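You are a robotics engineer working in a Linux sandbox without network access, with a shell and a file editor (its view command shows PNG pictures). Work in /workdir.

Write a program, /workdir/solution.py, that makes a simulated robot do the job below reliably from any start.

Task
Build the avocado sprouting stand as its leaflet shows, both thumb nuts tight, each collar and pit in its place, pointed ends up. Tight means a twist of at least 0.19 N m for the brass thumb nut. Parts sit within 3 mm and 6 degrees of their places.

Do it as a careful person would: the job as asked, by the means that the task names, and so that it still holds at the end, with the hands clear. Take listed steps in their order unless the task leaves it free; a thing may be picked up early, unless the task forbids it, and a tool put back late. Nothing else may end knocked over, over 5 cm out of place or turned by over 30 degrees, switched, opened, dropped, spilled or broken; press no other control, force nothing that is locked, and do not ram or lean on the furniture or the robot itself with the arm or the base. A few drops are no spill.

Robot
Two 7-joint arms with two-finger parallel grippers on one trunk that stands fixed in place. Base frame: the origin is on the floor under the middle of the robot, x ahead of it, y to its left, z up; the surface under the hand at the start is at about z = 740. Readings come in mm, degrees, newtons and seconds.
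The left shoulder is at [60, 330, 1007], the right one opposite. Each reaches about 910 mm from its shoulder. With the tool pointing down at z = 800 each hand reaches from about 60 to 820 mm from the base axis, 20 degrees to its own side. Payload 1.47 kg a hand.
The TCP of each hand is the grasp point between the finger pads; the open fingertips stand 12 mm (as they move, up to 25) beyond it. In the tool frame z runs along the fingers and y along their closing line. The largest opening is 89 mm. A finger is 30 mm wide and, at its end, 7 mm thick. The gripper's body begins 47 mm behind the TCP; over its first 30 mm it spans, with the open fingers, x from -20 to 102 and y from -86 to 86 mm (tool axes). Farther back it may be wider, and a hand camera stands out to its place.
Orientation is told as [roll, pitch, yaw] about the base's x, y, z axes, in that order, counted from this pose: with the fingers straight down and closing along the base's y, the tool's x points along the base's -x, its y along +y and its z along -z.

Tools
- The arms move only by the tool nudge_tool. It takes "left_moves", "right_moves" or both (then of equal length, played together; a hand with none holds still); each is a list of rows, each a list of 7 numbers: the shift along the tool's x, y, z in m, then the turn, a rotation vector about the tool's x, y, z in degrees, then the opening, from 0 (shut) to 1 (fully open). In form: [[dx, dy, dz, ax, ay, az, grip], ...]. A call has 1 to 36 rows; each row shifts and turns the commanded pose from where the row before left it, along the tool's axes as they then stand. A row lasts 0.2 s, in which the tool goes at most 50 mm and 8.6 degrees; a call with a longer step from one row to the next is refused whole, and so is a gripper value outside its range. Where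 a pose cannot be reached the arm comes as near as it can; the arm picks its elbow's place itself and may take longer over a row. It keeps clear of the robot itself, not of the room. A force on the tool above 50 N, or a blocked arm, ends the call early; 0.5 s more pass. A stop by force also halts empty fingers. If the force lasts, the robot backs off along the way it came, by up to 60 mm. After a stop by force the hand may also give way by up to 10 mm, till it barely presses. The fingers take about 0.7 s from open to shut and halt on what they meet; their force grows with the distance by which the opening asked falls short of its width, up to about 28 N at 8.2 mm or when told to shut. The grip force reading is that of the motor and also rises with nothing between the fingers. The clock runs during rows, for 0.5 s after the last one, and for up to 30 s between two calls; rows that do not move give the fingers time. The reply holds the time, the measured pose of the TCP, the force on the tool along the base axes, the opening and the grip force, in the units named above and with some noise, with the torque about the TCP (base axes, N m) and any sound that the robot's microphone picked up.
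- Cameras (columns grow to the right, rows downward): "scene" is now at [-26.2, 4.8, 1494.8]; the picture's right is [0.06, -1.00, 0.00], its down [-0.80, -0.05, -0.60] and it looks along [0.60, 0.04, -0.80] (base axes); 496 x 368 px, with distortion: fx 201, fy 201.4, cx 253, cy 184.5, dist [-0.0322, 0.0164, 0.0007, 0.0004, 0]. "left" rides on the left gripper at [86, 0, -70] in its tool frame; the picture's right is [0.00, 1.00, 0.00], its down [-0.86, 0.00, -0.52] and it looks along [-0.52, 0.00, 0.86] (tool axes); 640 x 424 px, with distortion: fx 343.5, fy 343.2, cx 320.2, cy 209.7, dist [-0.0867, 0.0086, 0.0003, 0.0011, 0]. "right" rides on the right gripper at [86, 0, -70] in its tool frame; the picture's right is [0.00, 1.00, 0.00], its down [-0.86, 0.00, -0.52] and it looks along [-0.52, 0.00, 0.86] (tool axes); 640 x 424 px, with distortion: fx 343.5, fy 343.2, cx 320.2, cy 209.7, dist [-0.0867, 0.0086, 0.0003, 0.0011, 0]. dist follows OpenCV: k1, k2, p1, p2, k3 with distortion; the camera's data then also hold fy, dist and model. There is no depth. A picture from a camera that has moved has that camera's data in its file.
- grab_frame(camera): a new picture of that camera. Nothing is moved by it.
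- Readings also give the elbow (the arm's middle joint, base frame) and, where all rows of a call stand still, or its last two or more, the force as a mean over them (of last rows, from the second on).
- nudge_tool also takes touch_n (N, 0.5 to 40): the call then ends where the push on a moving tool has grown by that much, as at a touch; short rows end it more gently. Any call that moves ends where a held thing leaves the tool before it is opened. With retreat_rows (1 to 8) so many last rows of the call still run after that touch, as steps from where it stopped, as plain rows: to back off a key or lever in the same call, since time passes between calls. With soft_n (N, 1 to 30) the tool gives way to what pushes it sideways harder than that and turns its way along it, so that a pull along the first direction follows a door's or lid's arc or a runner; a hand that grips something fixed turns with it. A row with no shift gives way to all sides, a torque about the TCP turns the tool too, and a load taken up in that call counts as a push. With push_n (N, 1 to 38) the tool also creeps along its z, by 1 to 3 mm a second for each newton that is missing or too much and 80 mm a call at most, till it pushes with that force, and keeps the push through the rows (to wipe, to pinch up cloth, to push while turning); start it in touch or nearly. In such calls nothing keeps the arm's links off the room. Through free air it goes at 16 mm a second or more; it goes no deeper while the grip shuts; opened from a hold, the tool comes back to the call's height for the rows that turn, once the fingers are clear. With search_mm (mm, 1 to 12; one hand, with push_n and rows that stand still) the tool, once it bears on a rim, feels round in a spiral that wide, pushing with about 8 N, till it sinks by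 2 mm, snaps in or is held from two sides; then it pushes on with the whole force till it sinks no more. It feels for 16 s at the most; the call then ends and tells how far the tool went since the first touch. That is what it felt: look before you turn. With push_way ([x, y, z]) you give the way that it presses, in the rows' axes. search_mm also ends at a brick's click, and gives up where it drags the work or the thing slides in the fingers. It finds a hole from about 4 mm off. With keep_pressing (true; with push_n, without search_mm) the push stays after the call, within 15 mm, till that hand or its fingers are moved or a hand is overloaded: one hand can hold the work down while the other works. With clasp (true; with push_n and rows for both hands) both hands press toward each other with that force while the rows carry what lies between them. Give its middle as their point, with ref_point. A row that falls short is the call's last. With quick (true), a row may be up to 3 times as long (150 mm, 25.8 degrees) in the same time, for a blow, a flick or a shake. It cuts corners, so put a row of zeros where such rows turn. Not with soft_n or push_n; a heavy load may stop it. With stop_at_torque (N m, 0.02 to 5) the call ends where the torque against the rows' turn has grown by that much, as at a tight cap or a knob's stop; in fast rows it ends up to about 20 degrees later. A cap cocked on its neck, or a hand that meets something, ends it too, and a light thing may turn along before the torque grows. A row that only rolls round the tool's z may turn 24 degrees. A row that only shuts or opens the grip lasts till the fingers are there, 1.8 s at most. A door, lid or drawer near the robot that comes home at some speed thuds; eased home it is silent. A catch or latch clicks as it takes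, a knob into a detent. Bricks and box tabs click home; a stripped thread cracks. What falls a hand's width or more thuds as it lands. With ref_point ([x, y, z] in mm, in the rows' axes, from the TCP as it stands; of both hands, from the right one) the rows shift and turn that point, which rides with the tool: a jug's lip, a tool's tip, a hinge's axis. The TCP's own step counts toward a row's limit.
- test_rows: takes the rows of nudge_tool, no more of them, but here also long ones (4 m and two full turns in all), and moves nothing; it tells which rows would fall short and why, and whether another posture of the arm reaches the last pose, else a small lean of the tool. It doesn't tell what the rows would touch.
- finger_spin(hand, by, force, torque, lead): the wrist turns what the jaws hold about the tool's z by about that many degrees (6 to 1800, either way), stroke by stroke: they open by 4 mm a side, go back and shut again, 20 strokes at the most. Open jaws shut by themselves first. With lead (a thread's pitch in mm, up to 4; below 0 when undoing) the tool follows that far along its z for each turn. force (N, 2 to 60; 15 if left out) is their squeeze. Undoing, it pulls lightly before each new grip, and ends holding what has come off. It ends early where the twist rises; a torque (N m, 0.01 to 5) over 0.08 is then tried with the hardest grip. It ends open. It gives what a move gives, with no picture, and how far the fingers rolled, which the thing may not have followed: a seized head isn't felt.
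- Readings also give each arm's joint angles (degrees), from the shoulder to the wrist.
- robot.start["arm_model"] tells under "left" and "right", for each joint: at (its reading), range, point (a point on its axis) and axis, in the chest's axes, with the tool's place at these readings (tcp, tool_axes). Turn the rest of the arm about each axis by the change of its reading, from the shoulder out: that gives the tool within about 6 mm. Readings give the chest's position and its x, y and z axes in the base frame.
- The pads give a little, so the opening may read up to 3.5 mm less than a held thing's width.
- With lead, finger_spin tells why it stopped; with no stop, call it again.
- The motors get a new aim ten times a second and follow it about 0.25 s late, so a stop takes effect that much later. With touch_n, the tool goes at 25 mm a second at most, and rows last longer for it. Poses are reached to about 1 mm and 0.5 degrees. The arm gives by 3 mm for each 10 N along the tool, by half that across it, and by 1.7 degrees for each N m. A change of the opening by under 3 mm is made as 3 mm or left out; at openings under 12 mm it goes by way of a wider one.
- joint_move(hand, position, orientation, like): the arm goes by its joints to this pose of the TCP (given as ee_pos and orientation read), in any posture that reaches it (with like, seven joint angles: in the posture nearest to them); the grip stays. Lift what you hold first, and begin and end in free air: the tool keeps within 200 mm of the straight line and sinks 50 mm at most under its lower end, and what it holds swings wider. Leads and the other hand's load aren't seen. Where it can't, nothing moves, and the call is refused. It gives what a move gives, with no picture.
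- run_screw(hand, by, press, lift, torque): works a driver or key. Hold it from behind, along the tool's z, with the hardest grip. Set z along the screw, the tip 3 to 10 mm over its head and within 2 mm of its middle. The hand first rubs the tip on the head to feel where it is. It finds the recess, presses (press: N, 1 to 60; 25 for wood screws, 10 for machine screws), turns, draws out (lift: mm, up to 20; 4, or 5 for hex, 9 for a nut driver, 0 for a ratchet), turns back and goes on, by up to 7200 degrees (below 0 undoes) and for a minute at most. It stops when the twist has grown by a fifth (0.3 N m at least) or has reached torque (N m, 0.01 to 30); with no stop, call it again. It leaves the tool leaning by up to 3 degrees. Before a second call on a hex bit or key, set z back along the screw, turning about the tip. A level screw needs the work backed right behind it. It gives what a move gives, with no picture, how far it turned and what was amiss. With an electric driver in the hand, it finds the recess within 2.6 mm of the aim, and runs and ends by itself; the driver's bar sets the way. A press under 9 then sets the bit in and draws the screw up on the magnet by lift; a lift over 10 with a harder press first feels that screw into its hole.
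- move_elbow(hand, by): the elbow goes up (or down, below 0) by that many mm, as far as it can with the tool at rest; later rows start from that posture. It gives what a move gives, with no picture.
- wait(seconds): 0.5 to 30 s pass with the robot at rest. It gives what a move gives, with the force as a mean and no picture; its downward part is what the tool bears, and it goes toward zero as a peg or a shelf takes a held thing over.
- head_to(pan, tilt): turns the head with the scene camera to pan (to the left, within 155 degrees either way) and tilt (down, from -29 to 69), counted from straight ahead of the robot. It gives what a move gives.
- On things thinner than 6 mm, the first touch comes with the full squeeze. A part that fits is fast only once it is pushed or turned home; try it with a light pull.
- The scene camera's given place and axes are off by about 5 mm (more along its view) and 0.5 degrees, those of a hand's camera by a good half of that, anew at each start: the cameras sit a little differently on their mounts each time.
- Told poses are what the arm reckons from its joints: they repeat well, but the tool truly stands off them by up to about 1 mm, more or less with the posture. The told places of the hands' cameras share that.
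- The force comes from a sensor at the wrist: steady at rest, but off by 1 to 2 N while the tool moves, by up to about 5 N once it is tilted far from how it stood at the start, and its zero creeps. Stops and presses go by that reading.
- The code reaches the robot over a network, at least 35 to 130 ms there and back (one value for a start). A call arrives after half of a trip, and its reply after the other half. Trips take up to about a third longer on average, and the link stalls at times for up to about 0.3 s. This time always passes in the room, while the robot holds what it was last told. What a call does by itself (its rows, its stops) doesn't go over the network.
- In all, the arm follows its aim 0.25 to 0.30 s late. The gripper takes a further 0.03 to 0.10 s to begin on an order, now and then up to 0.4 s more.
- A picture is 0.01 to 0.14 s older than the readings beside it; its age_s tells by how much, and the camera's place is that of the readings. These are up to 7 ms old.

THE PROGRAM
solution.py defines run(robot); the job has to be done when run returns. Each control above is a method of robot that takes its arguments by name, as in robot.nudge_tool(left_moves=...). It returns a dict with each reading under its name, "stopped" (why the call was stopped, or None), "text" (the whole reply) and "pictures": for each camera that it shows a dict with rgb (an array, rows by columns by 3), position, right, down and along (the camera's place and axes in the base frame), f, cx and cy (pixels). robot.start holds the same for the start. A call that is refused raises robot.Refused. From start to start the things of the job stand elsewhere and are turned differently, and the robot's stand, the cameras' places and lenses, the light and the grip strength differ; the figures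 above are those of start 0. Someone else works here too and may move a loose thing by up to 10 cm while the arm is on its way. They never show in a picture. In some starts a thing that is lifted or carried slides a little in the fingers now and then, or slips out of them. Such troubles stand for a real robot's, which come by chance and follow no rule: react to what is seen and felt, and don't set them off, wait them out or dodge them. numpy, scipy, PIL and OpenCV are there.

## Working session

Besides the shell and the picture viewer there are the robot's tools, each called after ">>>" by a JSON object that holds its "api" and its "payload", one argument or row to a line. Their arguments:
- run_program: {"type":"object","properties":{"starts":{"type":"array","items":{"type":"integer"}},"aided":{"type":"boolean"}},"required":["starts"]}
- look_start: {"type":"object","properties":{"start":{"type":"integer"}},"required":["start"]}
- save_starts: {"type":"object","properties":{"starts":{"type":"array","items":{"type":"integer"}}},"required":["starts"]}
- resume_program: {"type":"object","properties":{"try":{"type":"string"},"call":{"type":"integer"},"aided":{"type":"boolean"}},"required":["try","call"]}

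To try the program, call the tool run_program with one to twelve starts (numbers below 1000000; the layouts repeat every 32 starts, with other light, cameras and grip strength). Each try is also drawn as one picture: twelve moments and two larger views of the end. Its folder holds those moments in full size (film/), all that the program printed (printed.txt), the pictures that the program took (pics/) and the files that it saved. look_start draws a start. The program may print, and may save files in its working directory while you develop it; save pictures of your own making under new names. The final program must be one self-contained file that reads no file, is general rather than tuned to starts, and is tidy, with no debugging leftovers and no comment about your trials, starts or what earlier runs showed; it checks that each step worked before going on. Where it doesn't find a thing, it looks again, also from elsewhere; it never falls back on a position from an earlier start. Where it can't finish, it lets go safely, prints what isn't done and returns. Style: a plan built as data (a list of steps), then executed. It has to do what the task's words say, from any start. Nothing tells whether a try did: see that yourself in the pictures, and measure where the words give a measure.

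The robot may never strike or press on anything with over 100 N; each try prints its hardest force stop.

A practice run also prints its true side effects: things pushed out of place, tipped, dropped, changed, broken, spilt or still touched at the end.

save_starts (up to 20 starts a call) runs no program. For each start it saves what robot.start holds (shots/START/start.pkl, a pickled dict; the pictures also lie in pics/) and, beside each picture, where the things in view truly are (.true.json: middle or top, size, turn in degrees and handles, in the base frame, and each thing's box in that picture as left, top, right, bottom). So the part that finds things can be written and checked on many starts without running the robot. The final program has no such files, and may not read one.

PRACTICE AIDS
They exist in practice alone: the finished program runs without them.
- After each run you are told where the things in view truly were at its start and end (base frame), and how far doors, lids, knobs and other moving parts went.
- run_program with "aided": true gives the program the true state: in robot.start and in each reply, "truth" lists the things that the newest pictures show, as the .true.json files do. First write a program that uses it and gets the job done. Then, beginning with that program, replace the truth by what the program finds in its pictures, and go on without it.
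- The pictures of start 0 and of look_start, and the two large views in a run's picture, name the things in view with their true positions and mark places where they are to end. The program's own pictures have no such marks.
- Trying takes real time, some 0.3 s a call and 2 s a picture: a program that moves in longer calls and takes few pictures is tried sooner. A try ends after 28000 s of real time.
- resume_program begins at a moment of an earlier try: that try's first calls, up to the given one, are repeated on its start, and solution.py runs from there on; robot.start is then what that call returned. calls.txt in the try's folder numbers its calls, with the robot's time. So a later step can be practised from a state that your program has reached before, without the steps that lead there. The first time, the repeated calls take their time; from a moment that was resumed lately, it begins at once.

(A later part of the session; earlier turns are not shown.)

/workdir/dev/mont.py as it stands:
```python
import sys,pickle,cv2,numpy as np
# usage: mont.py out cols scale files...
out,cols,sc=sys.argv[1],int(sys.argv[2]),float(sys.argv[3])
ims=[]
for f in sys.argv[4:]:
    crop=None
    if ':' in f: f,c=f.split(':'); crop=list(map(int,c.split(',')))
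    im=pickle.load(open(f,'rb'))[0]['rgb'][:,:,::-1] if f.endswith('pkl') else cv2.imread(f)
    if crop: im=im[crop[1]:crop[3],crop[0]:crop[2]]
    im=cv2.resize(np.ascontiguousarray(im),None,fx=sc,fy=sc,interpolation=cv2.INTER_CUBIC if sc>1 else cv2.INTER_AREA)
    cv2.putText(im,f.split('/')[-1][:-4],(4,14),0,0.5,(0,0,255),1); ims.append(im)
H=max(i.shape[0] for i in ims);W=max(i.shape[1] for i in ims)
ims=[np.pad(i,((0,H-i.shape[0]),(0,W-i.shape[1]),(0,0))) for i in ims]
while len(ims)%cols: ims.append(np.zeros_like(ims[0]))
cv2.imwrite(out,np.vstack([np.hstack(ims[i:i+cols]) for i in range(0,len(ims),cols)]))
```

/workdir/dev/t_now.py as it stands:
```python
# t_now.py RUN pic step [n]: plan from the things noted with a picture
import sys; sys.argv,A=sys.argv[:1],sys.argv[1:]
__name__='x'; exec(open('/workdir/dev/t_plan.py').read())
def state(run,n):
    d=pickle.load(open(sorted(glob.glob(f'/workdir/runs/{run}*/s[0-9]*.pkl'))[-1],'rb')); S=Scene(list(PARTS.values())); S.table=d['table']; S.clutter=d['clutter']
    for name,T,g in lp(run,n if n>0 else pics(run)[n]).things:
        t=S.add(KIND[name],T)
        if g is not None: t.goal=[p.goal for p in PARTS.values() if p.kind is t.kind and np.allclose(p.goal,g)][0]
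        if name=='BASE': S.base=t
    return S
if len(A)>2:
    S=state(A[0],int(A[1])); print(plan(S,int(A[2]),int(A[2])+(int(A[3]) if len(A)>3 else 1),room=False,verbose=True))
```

>>> {"api": "run_program", "payload": {
  "starts": [324,325,326,327,328,329,330,331]
}}

```text
start 324: the program ran to its end; ended at 1160 s after 426 calls; force stops 0; side effects: none; picture: runs/040_start324/film.png
truly, at the start (base frame, mm): sprouting stand base middle [637.0, 16.0, 751.0], turned -87.0 degrees; stand post middle [459.0, 235.0, 791.0], turned -90.0 degrees; stand post middle [459.0, 179.0, 791.0], turned -90.0 degrees; vase rail middle [461.0, -226.0, 744.0], turned -68.0 degrees; glass vase middle [439.0, 89.0, 790.0], turned -37.0 degrees; white pit collar middle [631.0, -354.0, 749.0], turned -170.0 degrees; bare avocado pit middle [752.0, -255.0, 809.0], turned -82.0 degrees; glass vase middle [621.0, 214.0, 790.0], turned -24.0 degrees; teal pit collar middle [642.0, -202.0, 749.0], turned -55.0 degrees; sprouted avocado pit middle [760.0, -315.0, 807.0], turned -82.0 degrees; glass vase middle [641.0, 369.0, 790.0], turned 147.0 degrees; yellow pit collar middle [541.0, -235.0, 749.0], turned -90.0 degrees; leafy avocado pit middle [789.0, -207.0, 755.0], turned -159.0 degrees; bamboo stake middle [765.0, -350.0, 852.0], turned -82.0 degrees; brass thumb nut middle [713.0, 293.0, 748.0], turned 55.0 degrees; brass thumb nut middle [602.0, 302.0, 748.0], turned -5.0 degrees
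truly, at the end (base frame, mm): sprouting stand base middle [634.0, 17.0, 751.0], turned -89.0 degrees; stand post middle [638.0, -113.0, 793.0], turned 179.0 degrees; stand post middle [631.0, 147.0, 793.0], turned -91.0 degrees; vase rail middle [634.0, 17.0, 824.0], turned -88.0 degrees; glass vase middle [633.0, 95.0, 806.0], turned -65.0 degrees; white pit collar middle [633.0, 95.0, 857.0], turned -110.0 degrees; bare avocado pit middle [633.0, 95.0, 874.0], turned -95.0 degrees; glass vase middle [637.0, -62.0, 806.0], turned -52.0 degrees; teal pit collar middle [634.0, 17.0, 857.0], turned -23.0 degrees; sprouted avocado pit middle [634.0, 17.0, 871.0], turned 9.0 degrees; glass vase middle [634.0, 17.0, 806.0], turned 118.0 degrees; yellow pit collar middle [637.0, -61.0, 857.0], turned -58.0 degrees; leafy avocado pit middle [637.0, -58.0, 893.0], turned 74.0 degrees; bamboo stake middle [656.0, -21.0, 846.0], turned -125.0 degrees; brass thumb nut middle [631.0, 147.0, 837.0], turned 10.0 degrees; brass thumb nut middle [638.0, -113.0, 837.0], turned 25.0 degrees
truly, parts that move: brown carton left bottom flap turns from 90 (shut) to 0 (open) degrees: 0 at the start, 0 to 0 on the way, 0 at the end
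The stand is built.

start 325: the program ran to its end; ended at 1324 s after 525 calls; force stops 0; side effects: none; picture: runs/040_start325/film.png
truly, at the start (base frame, mm): sprouting stand base middle [634.0, 2.0, 751.0], turned -88.0 degrees; stand post middle [542.0, 249.0, 791.0], turned -97.0 degrees; stand post middle [535.0, 193.0, 791.0], turned -97.0 degrees; vase rail middle [458.0, -188.0, 744.0], turned -72.0 degrees; glass vase middle [437.0, 69.0, 790.0], turned 56.0 degrees; white pit collar middle [825.0, -295.0, 749.0], turned 7.0 degrees; bare avocado pit middle [678.0, -283.0, 809.0], turned -94.0 degrees; glass vase middle [727.0, 152.0, 790.0], turned 99.0 degrees; teal pit collar middle [739.0, -47.0, 749.0], turned -148.0 degrees; sprouted avocado pit middle [675.0, -343.0, 807.0], turned -94.0 degrees; glass vase middle [620.0, 212.0, 790.0], turned -35.0 degrees; yellow pit collar middle [563.0, -318.0, 749.0], turned -170.0 degrees; leafy avocado pit middle [568.0, -183.0, 758.0], turned 82.0 degrees; bamboo stake middle [672.0, -379.0, 852.0], turned -94.0 degrees; brass thumb nut middle [396.0, 199.0, 748.0], turned 111.0 degrees; brass thumb nut middle [577.0, 343.0, 748.0], turned -135.0 degrees
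truly, at the end (base frame, mm): sprouting stand base middle [632.0, 2.0, 751.0], turned -88.0 degrees; stand post middle [637.0, -128.0, 793.0], turned -91.0 degrees; stand post middle [628.0, 133.0, 793.0], turned -91.0 degrees; vase rail middle [633.0, 3.0, 824.0], turned -88.0 degrees; glass vase middle [631.0, 80.0, 806.0], turned 28.0 degrees; white pit collar middle [631.0, 80.0, 857.0], turned 39.0 degrees; bare avocado pit middle [631.0, 80.0, 874.0], turned -93.0 degrees; glass vase middle [636.0, -75.0, 806.0], turned 57.0 degrees; teal pit collar middle [633.0, 3.0, 857.0], turned -117.0 degrees; sprouted avocado pit middle [632.0, 3.0, 871.0], turned -2.0 degrees; glass vase middle [632.0, 3.0, 806.0], turned -59.0 degrees; yellow pit collar middle [635.0, -76.0, 857.0], turned -168.0 degrees; leafy avocado pit middle [638.0, -76.0, 893.0], turned -13.0 degrees; bamboo stake middle [655.0, -35.0, 846.0], turned -155.0 degrees; brass thumb nut middle [637.0, -128.0, 837.0], turned 97.0 degrees; brass thumb nut middle [628.0, 133.0, 837.0], turned -163.0 degrees
truly, parts that move: brown carton left bottom flap turns from 90 (shut) to 0 (open) degrees: 0 at the start, 0 to 0 on the way, 0 at the end
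Trouble with the thumb nut at the NEW end: the part slipped out of the fingers.
Trouble with the leafy pit: the part has shifted.
The stand is built.

start 326: the program ran to its end; ended at 1016 s after 381 calls; force stops 0; side effects: none; picture: runs/040_start326/film.png
truly, at the start (base frame, mm): sprouting stand base middle [642.0, -5.0, 751.0], turned -91.0 degrees; stand post middle [495.0, 268.0, 791.0], turned -110.0 degrees; stand post middle [476.0, 215.0, 791.0], turned -110.0 degrees; vase rail middle [398.0, 145.0, 744.0], turned -92.0 degrees; glass vase middle [624.0, 212.0, 790.0], turned 31.0 degrees; white pit collar middle [518.0, -229.0, 749.0], turned 59.0 degrees; bare avocado pit middle [740.0, -288.0, 809.0], turned -85.0 degrees; glass vase middle [691.0, 385.0, 790.0], turned -43.0 degrees; teal pit collar middle [644.0, -243.0, 749.0], turned -33.0 degrees; sprouted avocado pit middle [744.0, -347.0, 807.0], turned -85.0 degrees; glass vase middle [735.0, 105.0, 790.0], turned 158.0 degrees; yellow pit collar middle [501.0, -363.0, 749.0], turned 158.0 degrees; leafy avocado pit middle [724.0, -91.0, 757.0], turned -165.0 degrees; brass thumb nut middle [781.0, 253.0, 748.0], turned 91.0 degrees; brass thumb nut middle [509.0, 395.0, 748.0], turned -96.0 degrees; post holder middle [485.0, 242.0, 750.0], turned -110.0 degrees
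truly, at the end (base frame, mm): sprouting stand base middle [641.0, -5.0, 751.0], turned -91.0 degrees; stand post middle [644.0, 125.0, 793.0], turned 176.0 degrees; stand post middle [639.0, -135.0, 793.0], turned 177.0 degrees; vase rail middle [642.0, -4.0, 824.0], turned -91.0 degrees; glass vase middle [643.0, 73.0, 806.0], turned -16.0 degrees; white pit collar middle [643.0, 74.0, 857.0], turned 74.0 degrees; bare avocado pit middle [643.0, 74.0, 874.0], turned -102.0 degrees; glass vase middle [641.0, -4.0, 806.0], turned -89.0 degrees; teal pit collar middle [642.0, -4.0, 857.0], turned -19.0 degrees; sprouted avocado pit middle [642.0, -4.0, 871.0], turned 3.0 degrees; glass vase middle [640.0, -82.0, 806.0], turned 112.0 degrees; yellow pit collar middle [640.0, -83.0, 857.0], turned -155.0 degrees; leafy avocado pit middle [640.0, -80.0, 893.0], turned 102.0 degrees; bamboo stake middle [661.0, -44.0, 846.0], turned -146.0 degrees; brass thumb nut middle [639.0, -135.0, 837.0], turned 8.0 degrees; brass thumb nut middle [644.0, 125.0, 837.0], turned -136.0 degrees
truly, parts that move: brown carton left bottom flap turns from 90 (shut) to 0 (open) degrees: 0 at the start, 0 to 0 on the way, 0 at the end
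The stand is built.

start 327: the program ran to its end; ended at 1272 s after 519 calls; force stops 0; side effects: none; picture: runs/040_start327/film.png
truly, at the start (base frame, mm): sprouting stand base middle [630.0, -124.0, 751.0], turned -90.0 degrees; stand post middle [483.0, 153.0, 791.0], turned -61.0 degrees; stand post middle [511.0, 104.0, 791.0], turned -61.0 degrees; vase rail middle [439.0, -265.0, 759.0], turned -76.0 degrees; glass vase middle [721.0, -132.0, 790.0], turned -54.0 degrees; white pit collar middle [526.0, -456.0, 749.0], turned 1.0 degrees; bare avocado pit middle [715.0, -392.0, 809.0], turned -100.0 degrees; glass vase middle [632.0, 194.0, 790.0], turned -179.0 degrees; teal pit collar middle [411.0, -205.0, 749.0], turned 172.0 degrees; sprouted avocado pit middle [706.0, -451.0, 807.0], turned -100.0 degrees; glass vase middle [680.0, 72.0, 790.0], turned -4.0 degrees; yellow pit collar middle [565.0, -335.0, 749.0], turned 145.0 degrees; leafy avocado pit middle [788.0, -446.0, 755.0], turned 10.0 degrees; bamboo stake middle [700.0, -486.0, 852.0], turned -100.0 degrees; brass thumb nut middle [589.0, 307.0, 748.0], turned -73.0 degrees; brass thumb nut middle [483.0, 262.0, 748.0], turned -96.0 degrees
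truly, at the end (base frame, mm): sprouting stand base middle [630.0, -125.0, 751.0], turned -89.0 degrees; stand post middle [631.0, -255.0, 793.0], turned -92.0 degrees; stand post middle [628.0, 5.0, 793.0], turned -2.0 degrees; vase rail middle [630.0, -124.0, 824.0], turned -89.0 degrees; glass vase middle [631.0, -202.0, 806.0], turned 81.0 degrees; white pit collar middle [628.0, -45.0, 857.0], turned 50.0 degrees; bare avocado pit middle [628.0, -45.0, 874.0], turned -99.0 degrees; glass vase middle [629.0, -46.0, 806.0], turned 137.0 degrees; teal pit collar middle [630.0, -125.0, 857.0], turned -157.0 degrees; sprouted avocado pit middle [630.0, -125.0, 871.0], turned -9.0 degrees; glass vase middle [630.0, -125.0, 806.0], turned 4.0 degrees; yellow pit collar middle [631.0, -201.0, 857.0], turned -169.0 degrees; leafy avocado pit middle [632.0, -199.0, 893.0], turned 41.0 degrees; bamboo stake middle [652.0, -163.0, 846.0], turned -22.0 degrees; brass thumb nut middle [631.0, -255.0, 837.0], turned -178.0 degrees; brass thumb nut middle [629.0, 5.0, 837.0], turned -123.0 degrees
Trouble with the vase at SPROUTED: the part slipped out of the fingers.
The stand is built.

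start 328: the program ran to its end; ended at 1183 s after 444 calls; force stops 0; side effects: none; picture: runs/040_start328/film.png
truly, at the start (base frame, mm): sprouting stand base middle [654.0, -18.0, 751.0], turned -95.0 degrees; stand post middle [548.0, 254.0, 791.0], turned -87.0 degrees; stand post middle [551.0, 198.0, 791.0], turned -87.0 degrees; vase rail middle [541.0, -74.0, 762.0], turned 92.0 degrees; glass vase middle [748.0, -90.0, 790.0], turned 89.0 degrees; white pit collar middle [544.0, -269.0, 749.0], turned 11.0 degrees; bare avocado pit middle [731.0, -342.0, 809.0], turned -93.0 degrees; glass vase middle [675.0, 184.0, 790.0], turned -85.0 degrees; teal pit collar middle [545.0, -381.0, 749.0], turned -29.0 degrees; sprouted avocado pit middle [728.0, -402.0, 807.0], turned -93.0 degrees; glass vase middle [415.0, 61.0, 790.0], turned -178.0 degrees; yellow pit collar middle [395.0, -80.0, 749.0], turned -97.0 degrees; leafy avocado pit middle [787.0, -478.0, 755.0], turned -33.0 degrees; brass thumb nut middle [689.0, 309.0, 748.0], turned -118.0 degrees; brass thumb nut middle [627.0, 262.0, 748.0], turned 179.0 degrees; post holder middle [549.0, 226.0, 750.0], turned -87.0 degrees
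truly, at the end (base frame, mm): sprouting stand base middle [654.0, -19.0, 751.0], turned -94.0 degrees; stand post middle [644.0, -148.0, 793.0], turned -97.0 degrees; stand post middle [664.0, 111.0, 793.0], turned -96.0 degrees; vase rail middle [654.0, -19.0, 824.0], turned -94.0 degrees; glass vase middle [649.0, -97.0, 806.0], turned 131.0 degrees; white pit collar middle [660.0, 59.0, 857.0], turned 22.0 degrees; bare avocado pit middle [660.0, 59.0, 874.0], turned 173.0 degrees; glass vase middle [654.0, -19.0, 806.0], turned -119.0 degrees; teal pit collar middle [654.0, -19.0, 857.0], turned 12.0 degrees; sprouted avocado pit middle [654.0, -19.0, 871.0], turned -8.0 degrees; glass vase middle [660.0, 59.0, 806.0], turned 149.0 degrees; yellow pit collar middle [649.0, -96.0, 857.0], turned -86.0 degrees; leafy avocado pit middle [651.0, -95.0, 893.0], turned 61.0 degrees; bamboo stake middle [672.0, -59.0, 846.0], turned -129.0 degrees; brass thumb nut middle [664.0, 111.0, 837.0], turned -153.0 degrees; brass thumb nut middle [644.0, -148.0, 837.0], turned 97.0 degrees
Trouble with the white collar: the fingers did not close on the part.
Trouble with the bare pit: the part does not sit right.
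The stand is built.

start 329: the program ran to its end; ended at 1167 s after 462 calls; force stops 0; side effects: none; picture: runs/040_start329/film.png
truly, at the start (base frame, mm): sprouting stand base middle [646.0, 40.0, 751.0], turned -90.0 degrees; stand post middle [469.0, 294.0, 791.0], turned -70.0 degrees; stand post middle [488.0, 242.0, 791.0], turned -70.0 degrees; vase rail middle [424.0, -16.0, 762.0], turned 165.0 degrees; glass vase middle [378.0, 265.0, 790.0], turned 177.0 degrees; white pit collar middle [481.0, -289.0, 749.0], turned -137.0 degrees; bare avocado pit middle [747.0, -236.0, 809.0], turned -90.0 degrees; glass vase middle [672.0, 264.0, 790.0], turned 50.0 degrees; teal pit collar middle [614.0, -165.0, 749.0], turned 2.0 degrees; sprouted avocado pit middle [747.0, -296.0, 807.0], turned -90.0 degrees; glass vase middle [739.0, 33.0, 790.0], turned 140.0 degrees; yellow pit collar middle [380.0, 45.0, 749.0], turned 118.0 degrees; leafy avocado pit middle [686.0, -237.0, 758.0], turned -161.0 degrees; bamboo stake middle [747.0, -332.0, 852.0], turned -90.0 degrees; brass thumb nut middle [562.0, 271.0, 748.0], turned -29.0 degrees; brass thumb nut middle [720.0, 354.0, 748.0], turned -77.0 degrees
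truly, at the end (base frame, mm): sprouting stand base middle [646.0, 40.0, 751.0], turned -90.0 degrees; stand post middle [646.0, -90.0, 793.0], turned -93.0 degrees; stand post middle [646.0, 170.0, 793.0], turned -2.0 degrees; vase rail middle [646.0, 40.0, 824.0], turned -90.0 degrees; glass vase middle [646.0, 118.0, 806.0], turned 131.0 degrees; white pit collar middle [646.0, 118.0, 857.0], turned -108.0 degrees; bare avocado pit middle [646.0, 118.0, 874.0], turned -104.0 degrees; glass vase middle [645.0, 40.0, 806.0], turned 20.0 degrees; teal pit collar middle [645.0, 40.0, 857.0], turned -58.0 degrees; sprouted avocado pit middle [645.0, 40.0, 871.0], turned 33.0 degrees; glass vase middle [646.0, -37.0, 806.0], turned 110.0 degrees; yellow pit collar middle [646.0, -37.0, 857.0], turned 117.0 degrees; leafy avocado pit middle [645.0, -37.0, 893.0], turned 167.0 degrees; bamboo stake middle [667.0, 1.0, 846.0], turned -18.0 degrees; brass thumb nut middle [646.0, 170.0, 837.0], turned -87.0 degrees; brass thumb nut middle [646.0, -90.0, 837.0], turned -152.0 degrees
truly, parts that move: brown carton left bottom flap turns from 90 (shut) to 0 (open) degrees: 0 at the start, 0 to 0 on the way, 0 at the end
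Trouble with the sprouted pit: the part does not sit right.
Trouble with the stake: the part slipped out of the fingers.
The stand is built.

start 330: the program ran to its end; ended at 1157 s after 429 calls; force stops 0; side effects: none; picture: runs/040_start330/film.png
truly, at the start (base frame, mm): sprouting stand base middle [646.0, 40.0, 751.0], turned -90.0 degrees; stand post middle [455.0, 294.0, 791.0], turned -95.0 degrees; stand post middle [450.0, 238.0, 791.0], turned -95.0 degrees; vase rail middle [431.0, -124.0, 762.0], turned -179.0 degrees; glass vase middle [738.0, 81.0, 790.0], turned -119.0 degrees; white pit collar middle [530.0, -267.0, 749.0], turned 147.0 degrees; bare avocado pit middle [732.0, -213.0, 809.0], turned -88.0 degrees; glass vase middle [440.0, 72.0, 790.0], turned -29.0 degrees; teal pit collar middle [867.0, -312.0, 749.0], turned 82.0 degrees; sprouted avocado pit middle [734.0, -273.0, 807.0], turned -88.0 degrees; glass vase middle [627.0, 274.0, 790.0], turned 154.0 degrees; yellow pit collar middle [405.0, -114.0, 749.0], turned 41.0 degrees; leafy avocado pit middle [938.0, -174.0, 761.0], turned -53.0 degrees; bamboo stake middle [736.0, -309.0, 852.0], turned -88.0 degrees; brass thumb nut middle [704.0, 366.0, 748.0], turned -102.0 degrees; brass thumb nut middle [349.0, 380.0, 748.0], turned -51.0 degrees
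truly, at the end (base frame, mm): sprouting stand base middle [646.0, 40.0, 751.0], turned -90.0 degrees; stand post middle [646.0, -90.0, 793.0], turned -93.0 degrees; stand post middle [646.0, 170.0, 793.0], turned -3.0 degrees; vase rail middle [646.0, 40.0, 824.0], turned -90.0 degrees; glass vase middle [646.0, -37.0, 806.0], turned -164.0 degrees; white pit collar middle [647.0, 119.0, 857.0], turned 176.0 degrees; bare avocado pit middle [647.0, 118.0, 874.0], turned -104.0 degrees; glass vase middle [647.0, 118.0, 806.0], turned -59.0 degrees; teal pit collar middle [646.0, 39.0, 857.0], turned 83.0 degrees; sprouted avocado pit middle [646.0, 39.0, 871.0], turned 112.0 degrees; glass vase middle [645.0, 40.0, 806.0], turned 108.0 degrees; yellow pit collar middle [646.0, -38.0, 857.0], turned 56.0 degrees; leafy avocado pit middle [938.0, -174.0, 761.0], turned -53.0 degrees; bamboo stake middle [736.0, -309.0, 852.0], turned -88.0 degrees; brass thumb nut middle [646.0, -90.0, 837.0], turned 140.0 degrees; brass thumb nut middle [646.0, 170.0, 837.0], turned -95.0 degrees
Trouble with the white collar: the part is not where it was seen.
Trouble with the sprouted pit: the part does not sit right.
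Trouble with the leafy pit: no hand can get at the part.
Trouble with the leafy pit: no hand can get at the part.
Trouble with the leafy pit: no hand can get at the part.
Trouble with the leafy pit: no hand can get at the part.
Trouble with the leafy pit: no hand can get at the part.
Trouble with the leafy pit: no hand can get at the part.
Trouble with the leafy pit: no hand can get at the part.
Trouble with the leafy pit: no hand can get at the part.
Stopped because no hand can get at the part. Not done: the leafy pit, the stake, putting back what was slid aside, pressing on the thumb nut at the NEW end, pressing on the thumb nut at the IN LEAF end, the last check.

start 331: the program ran to its end; ended at 1099 s after 428 calls; force stops 0; side effects: none; picture: runs/040_start331/film.png
truly, at the start (base frame, mm): sprouting stand base middle [646.0, 26.0, 751.0], turned -90.0 degrees; stand post middle [512.0, 240.0, 791.0], turned -87.0 degrees; stand post middle [515.0, 184.0, 791.0], turned -87.0 degrees; vase rail middle [427.0, -113.0, 755.0], turned -17.0 degrees; glass vase middle [419.0, 82.0, 790.0], turned -110.0 degrees; white pit collar middle [562.0, -333.0, 749.0], turned 173.0 degrees; bare avocado pit middle [726.0, -288.0, 809.0], turned -93.0 degrees; glass vase middle [598.0, 230.0, 790.0], turned -32.0 degrees; teal pit collar middle [643.0, -253.0, 749.0], turned -91.0 degrees; sprouted avocado pit middle [722.0, -348.0, 807.0], turned -93.0 degrees; glass vase middle [738.0, 29.0, 790.0], turned 39.0 degrees; yellow pit collar middle [548.0, -252.0, 749.0], turned -97.0 degrees; leafy avocado pit middle [440.0, -227.0, 755.0], turned -123.0 degrees; bamboo stake middle [720.0, -384.0, 852.0], turned -93.0 degrees; brass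 thumb nut middle [641.0, 398.0, 748.0], turned 87.0 degrees; brass thumb nut middle [534.0, 310.0, 748.0], turned 70.0 degrees
truly, at the end (base frame, mm): sprouting stand base middle [644.0, 27.0, 751.0], turned -91.0 degrees; stand post middle [643.0, -103.0, 793.0], turned -93.0 degrees; stand post middle [646.0, 157.0, 793.0], turned -3.0 degrees; vase rail middle [645.0, 27.0, 824.0], turned -90.0 degrees; glass vase middle [645.0, 105.0, 806.0], turned -140.0 degrees; white pit collar middle [645.0, 105.0, 857.0], turned -127.0 degrees; bare avocado pit middle [645.0, 105.0, 874.0], turned -93.0 degrees; glass vase middle [645.0, 27.0, 806.0], turned -62.0 degrees; teal pit collar middle [645.0, 28.0, 857.0], turned -62.0 degrees; sprouted avocado pit middle [645.0, 28.0, 871.0], turned 28.0 degrees; glass vase middle [643.0, -51.0, 806.0], turned 14.0 degrees; yellow pit collar middle [644.0, -51.0, 857.0], turned -67.0 degrees; leafy avocado pit middle [644.0, -49.0, 893.0], turned 104.0 degrees; bamboo stake middle [665.0, -12.0, 846.0], turned -143.0 degrees; brass thumb nut middle [646.0, 157.0, 837.0], turned 54.0 degrees; brass thumb nut middle [643.0, -103.0, 837.0], turned -22.0 degrees
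Trouble with the sprouted pit: the part does not sit right.
Trouble with the stake: the stand is not where it was.
The stand is built.
```

```bash
cd /workdir && ls runs/040_start330 runs/040_start330/film && ls runs/040_start330/pics | tail -20
```

```text
runs/040_start330:
calls.txt
film
film.png
pics
printed.txt
solution.py

runs/040_start330/film:
00_0s.png
01_26s.png
02_55s.png
03_78s.png
04_119s.png
05_150s.png
06_205s.png
07_418s.png
08_598s.png
09_742s.png
10_973s.png
11_1157s.png
449_right.json
449_right.png
451_right.json
451_right.png
453_right.json
453_right.png
455_right.json
455_right.png
459_right.json
459_right.png
461_right.json
461_right.png
465_right.json
465_right.png
468_right.json
468_right.png
470_right.json
470_right.png
472_right.json
472_right.png
```

View /workdir/runs/040_start330/film.png

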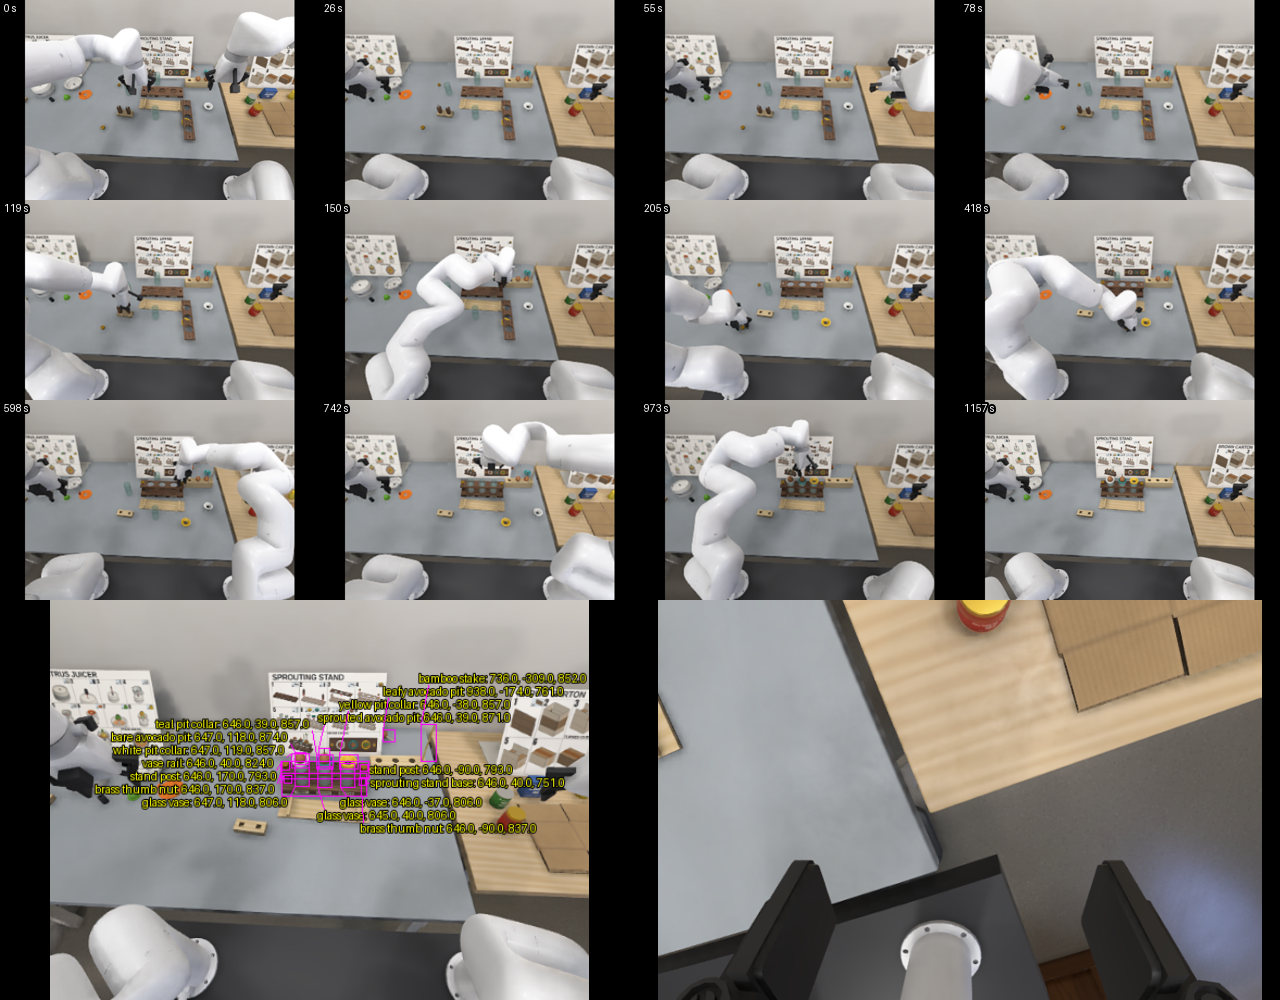

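```bash
cd /workdir && ls runs/040_start330/pics | grep png | tail -14; python dev/mont.py pics/m.png 2 1 $(ls runs/040_start330/pics/*right.png | tail -6); tail -40 runs/040_start330/calls.txt | cut -c1-200
```

```text
436_right.png
438_right.png
443_right.png
445_right.png
449_right.png
451_right.png
453_right.png
455_right.png
459_right.png
461_right.png
465_right.png
468_right.png
470_right.png
472_right.png
390 1060.6 s grab_frame
391 1064.6 s nudge_tool
392 1064.8 s grab_frame
393 1068.4 s nudge_tool
394 1068.5 s grab_frame
395 1075.0 s nudge_tool
396 1076.9 s joint_move
397 1080.7 s nudge_tool
398 1080.8 s grab_frame
399 1084.5 s nudge_tool
400 1084.6 s grab_frame
401 1087.9 s nudge_tool
402 1089.3 s joint_move
403 1095.2 s nudge_tool
404 1095.3 s grab_frame
405 1099.2 s nudge_tool
406 1099.2 s grab_frame
407 1103.3 s nudge_tool
408 1103.5 s grab_frame
409 1107.9 s nudge_tool
410 1108.0 s grab_frame
411 1114.3 s nudge_tool
412 1116.2 s joint_move
413 1120.8 s nudge_tool
414 1120.9 s grab_frame
415 1125.3 s nudge_tool
416 1125.5 s grab_frame
417 1128.7 s nudge_tool
418 1130.2 s joint_move
419 1135.4 s nudge_tool
420 1135.5 s grab_frame
421 1139.2 s nudge_tool
422 1139.3 s grab_frame
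423 1143.4 s nudge_tool
424 1143.5 s grab_frame
425 1147.2 s nudge_tool
426 1147.3 s grab_frame
427 1153.8 s nudge_tool
428 1155.7 s joint_move
429 1157.4 s nudge_tool
```

View /workdir/pics/m.png

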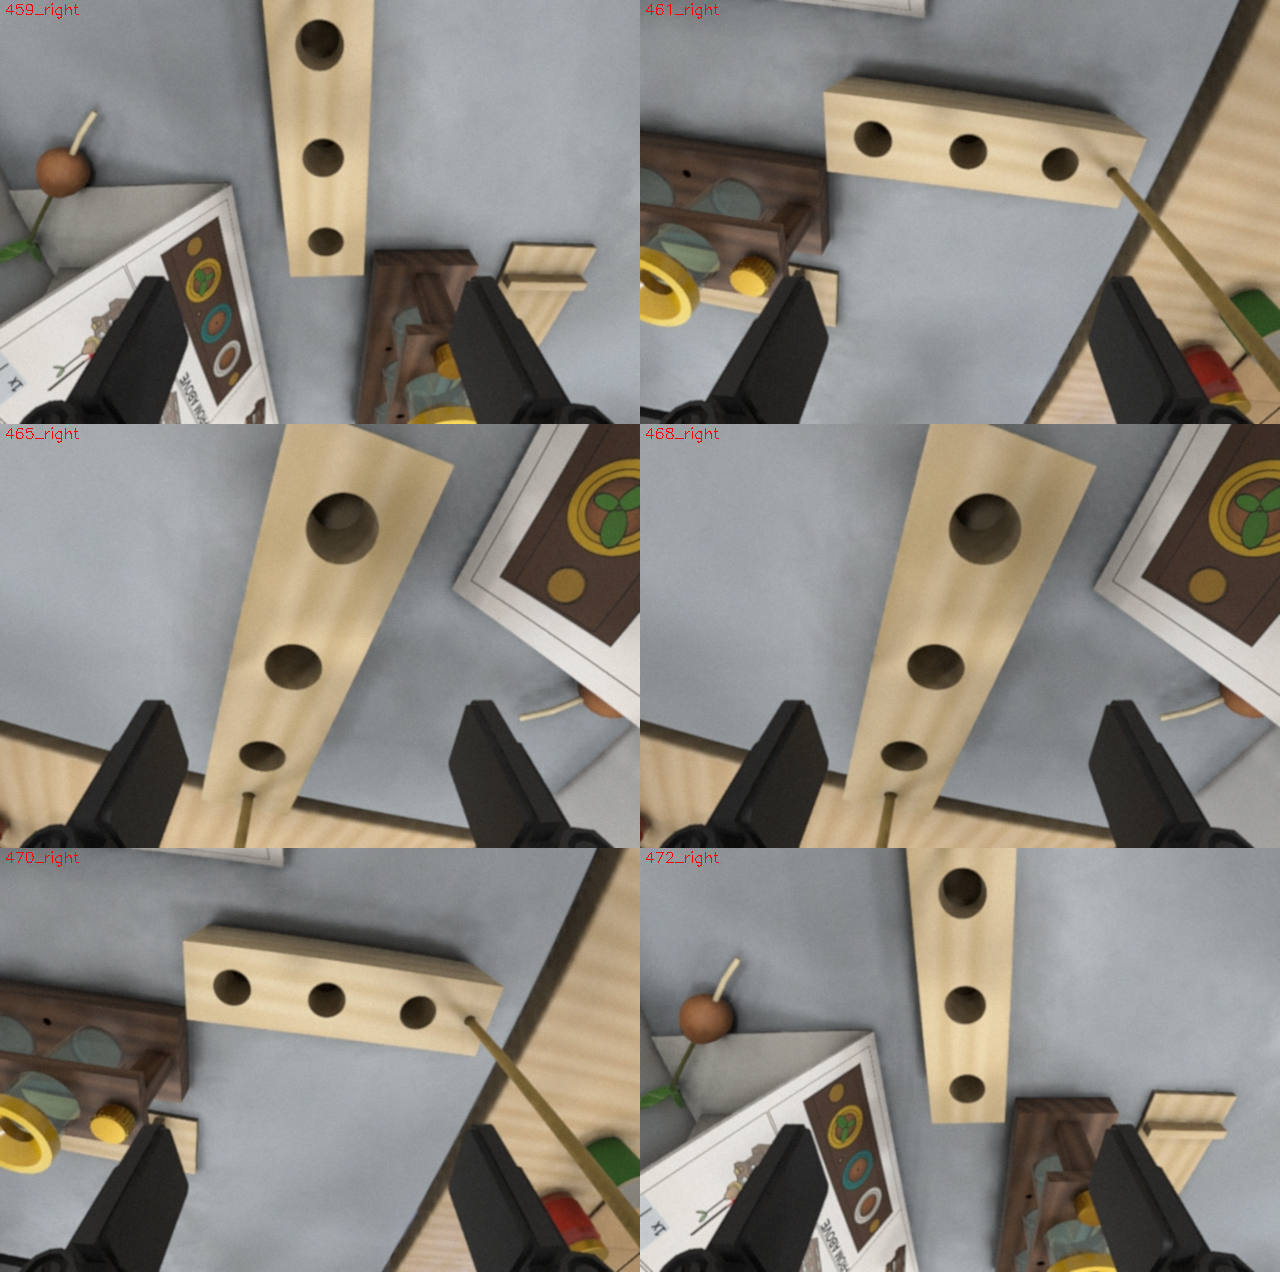

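```bash
cd /workdir; echo ......; cat dev/t_fuzz.py; nproc; free -g
```

```text
......
# t_fuzz.py KINDS first count [-v]: random falls, planned offline. Failures are drawn to pics/m.png
import sys; sys.argv,B=sys.argv[:1],sys.argv[1:]
exec(open('/workdir/dev/t_now.py').read())
STEPS=dict(POST=(0,1),NUT=(3,4),VASE=(5,6,7),COLLAR=(8,9,10),PIT=(11,12),LEAFY=(13,),STAKE=(14,))
def saved(f):
    d=pickle.load(open(f,'rb')); S=Scene(list(PARTS.values())); S.table=d['table']; S.clutter=d['clutter']
    for n,v in d['things']:
        t=S.add(KIND[n],v['pose']); t.home=v.get('home',t.pose)
        if v['goal'] is not None: t.goal=[p.goal for p in PARTS.values() if p.kind is t.kind and np.allclose(p.goal,v['goal'])][0]
        if n=='BASE': S.base=t
    return S
RUNS=[r for r in sorted(glob.glob('/workdir/runs/01[89]*')+glob.glob('/workdir/runs/02[01]*')) if os.path.exists(r+'/s05.pkl')]
def case(name,seed):
    g=np.random.default_rng([seed,len(name)])
    while True:
        step=int(g.choice(STEPS[name])); f=f'{g.choice(RUNS)}/s{step:02d}.pkl'
        if not os.path.exists(f): continue
        S=saved(f); place=S.places[step]; k=place.kind
        if S.occupant(place) or len(S.loose(k))!=sum(p.kind is k for p in S.places[step:]): continue
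        part=S.loose(k)[g.integers(len(S.loose(k)))]
        a,b=part.pose[:3,3],(S.base.pose@place.goal)[:3,3]; at=a+(b-a)*(g.random() if g.random()<.35 else 0)
        u=g.random(); post='up' if k.height<30 and u<.3 else 'down' if k.height<30 and u<.9 else 'side'
        T={'up':np.eye(4),'down':frame((0,0,k.height),rotation((180,0,0))),'side':k.rest(1)}[post]
        for _ in range(60):
            P=flat(*(at[:2]+g.normal(0,35,2)),TABLE,g.uniform(0,360))
            if min(S.distances(moved(P@T,k.core)+2.5*UP,part).values(),default=9)>1: break
        else: continue
        way=compass(g.uniform(0,360)) if post!='side' or k.layer=='pit' else P[:3,1]*g.choice([-1,1])
        for d in range(int(g.exponential(70 if k is not POST else 20))):
            Q=shifted(P,way)
            if min(S.distances(moved(Q@T,k.core)+2.5*UP,part).values(),default=9)<0.3 or S.inland(Q[None,:3,3])<30: break
            P=Q
        part.pose=P@T
        return S,part,step,post
def solve(S,part,step):
    PL=Planner(S,[Hand(L0,'left',1),Hand(L0,'right',-1)]); out=[]; t0=time.time()
    for pl in S.places[step:]:
        if pl.kind is not part.kind: break
        for _ in range(7):
            m=PL.next_move(S.loose(pl.kind),S.base.pose@pl.goal,pl.kind is NUT)
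            if not m: return False,' '.join(out)+' [%.0fs]'%(time.time()-t0)
            r=do(PL,m); out.append(desc(m)+r)
            if m.final: m.part.goal=pl.goal; break
            if m.part.kind.height<30 and m.goal[2,3]>745 and m.part.movable: m.part.pose=shifted(m.goal,(TABLE-moved(m.goal,m.part.kind.core)[:,2].min())*UP)
        else: return False,'LOOP '+' '.join(out)
    return 'NOROUTE' not in ' '.join(out),' '.join(out)+' [%.0fs]'%(time.time()-t0)
def mapped(S,part,label,half=200,px=380):
    im=np.full((px,px,3),255,np.uint8); c=moved(part.pose,(0,0,part.kind.middle))
    f=lambda P:np.c_[px/2-(P[:,1]-c[1])*px/2/half,px/2-(P[:,0]-c[0])*px/2/half].astype(np.int32)
    cv2.polylines(im,[f(S.table)],True,(150,150,150))
    for t in sorted(S.things,key=lambda t:t.pose[2,3]):
        for s in t.kind.solids: cv2.polylines(im,[cv2.convexHull(f(moved(t.pose,s.cloud(6))))],True,(0,0,255) if t is part else (0,0,0) if not t.movable else (200,100,0))
    cv2.putText(im,f'{label} {c[0]:.0f},{c[1]:.0f}',(4,14),0,.45,(0,0,255)); cv2.rectangle(im,(0,0),(px-1,px-1),(0,200,0)); return im
def one(a):
    name,seed=a; S,part,step,post=case(name,seed); im=mapped(S,part,f'{name}{seed} {post}'); c=moved(part.pose,(0,0,part.kind.middle))
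    ok,txt=solve(S,part,step); return name,seed,ok,f'{name}{seed} {post} {c[:2].round()} {txt}',im
__name__='__main__'; one.__module__='__main__'
if B:
    import multiprocessing as mp
    todo=[(n,s) for n in B[0].split(',') for s in ([int(x) for x in B[1].split(',') if x] if ',' in B[1] else range(int(B[1]),int(B[1])+int(B[2])))]
    with mp.Pool(os.cpu_count()) as P: R=P.map(one,todo,1)
    for r in R:
        if not r[2] or '-v' in B: print('ok  ' if r[2] else 'FAIL',r[3])
    for n in B[0].split(','): print(n,sum(r[2] for r in R if r[0]==n),'of',sum(r[0]==n for r in R))
    bad=[r[4] for r in R if not r[2]][:16]
    if bad: tile(bad,4)
2
               total        used        free      shared  buff/cache   available
Mem:               3           0           3           0           0           3
Swap:              0           0           0
```

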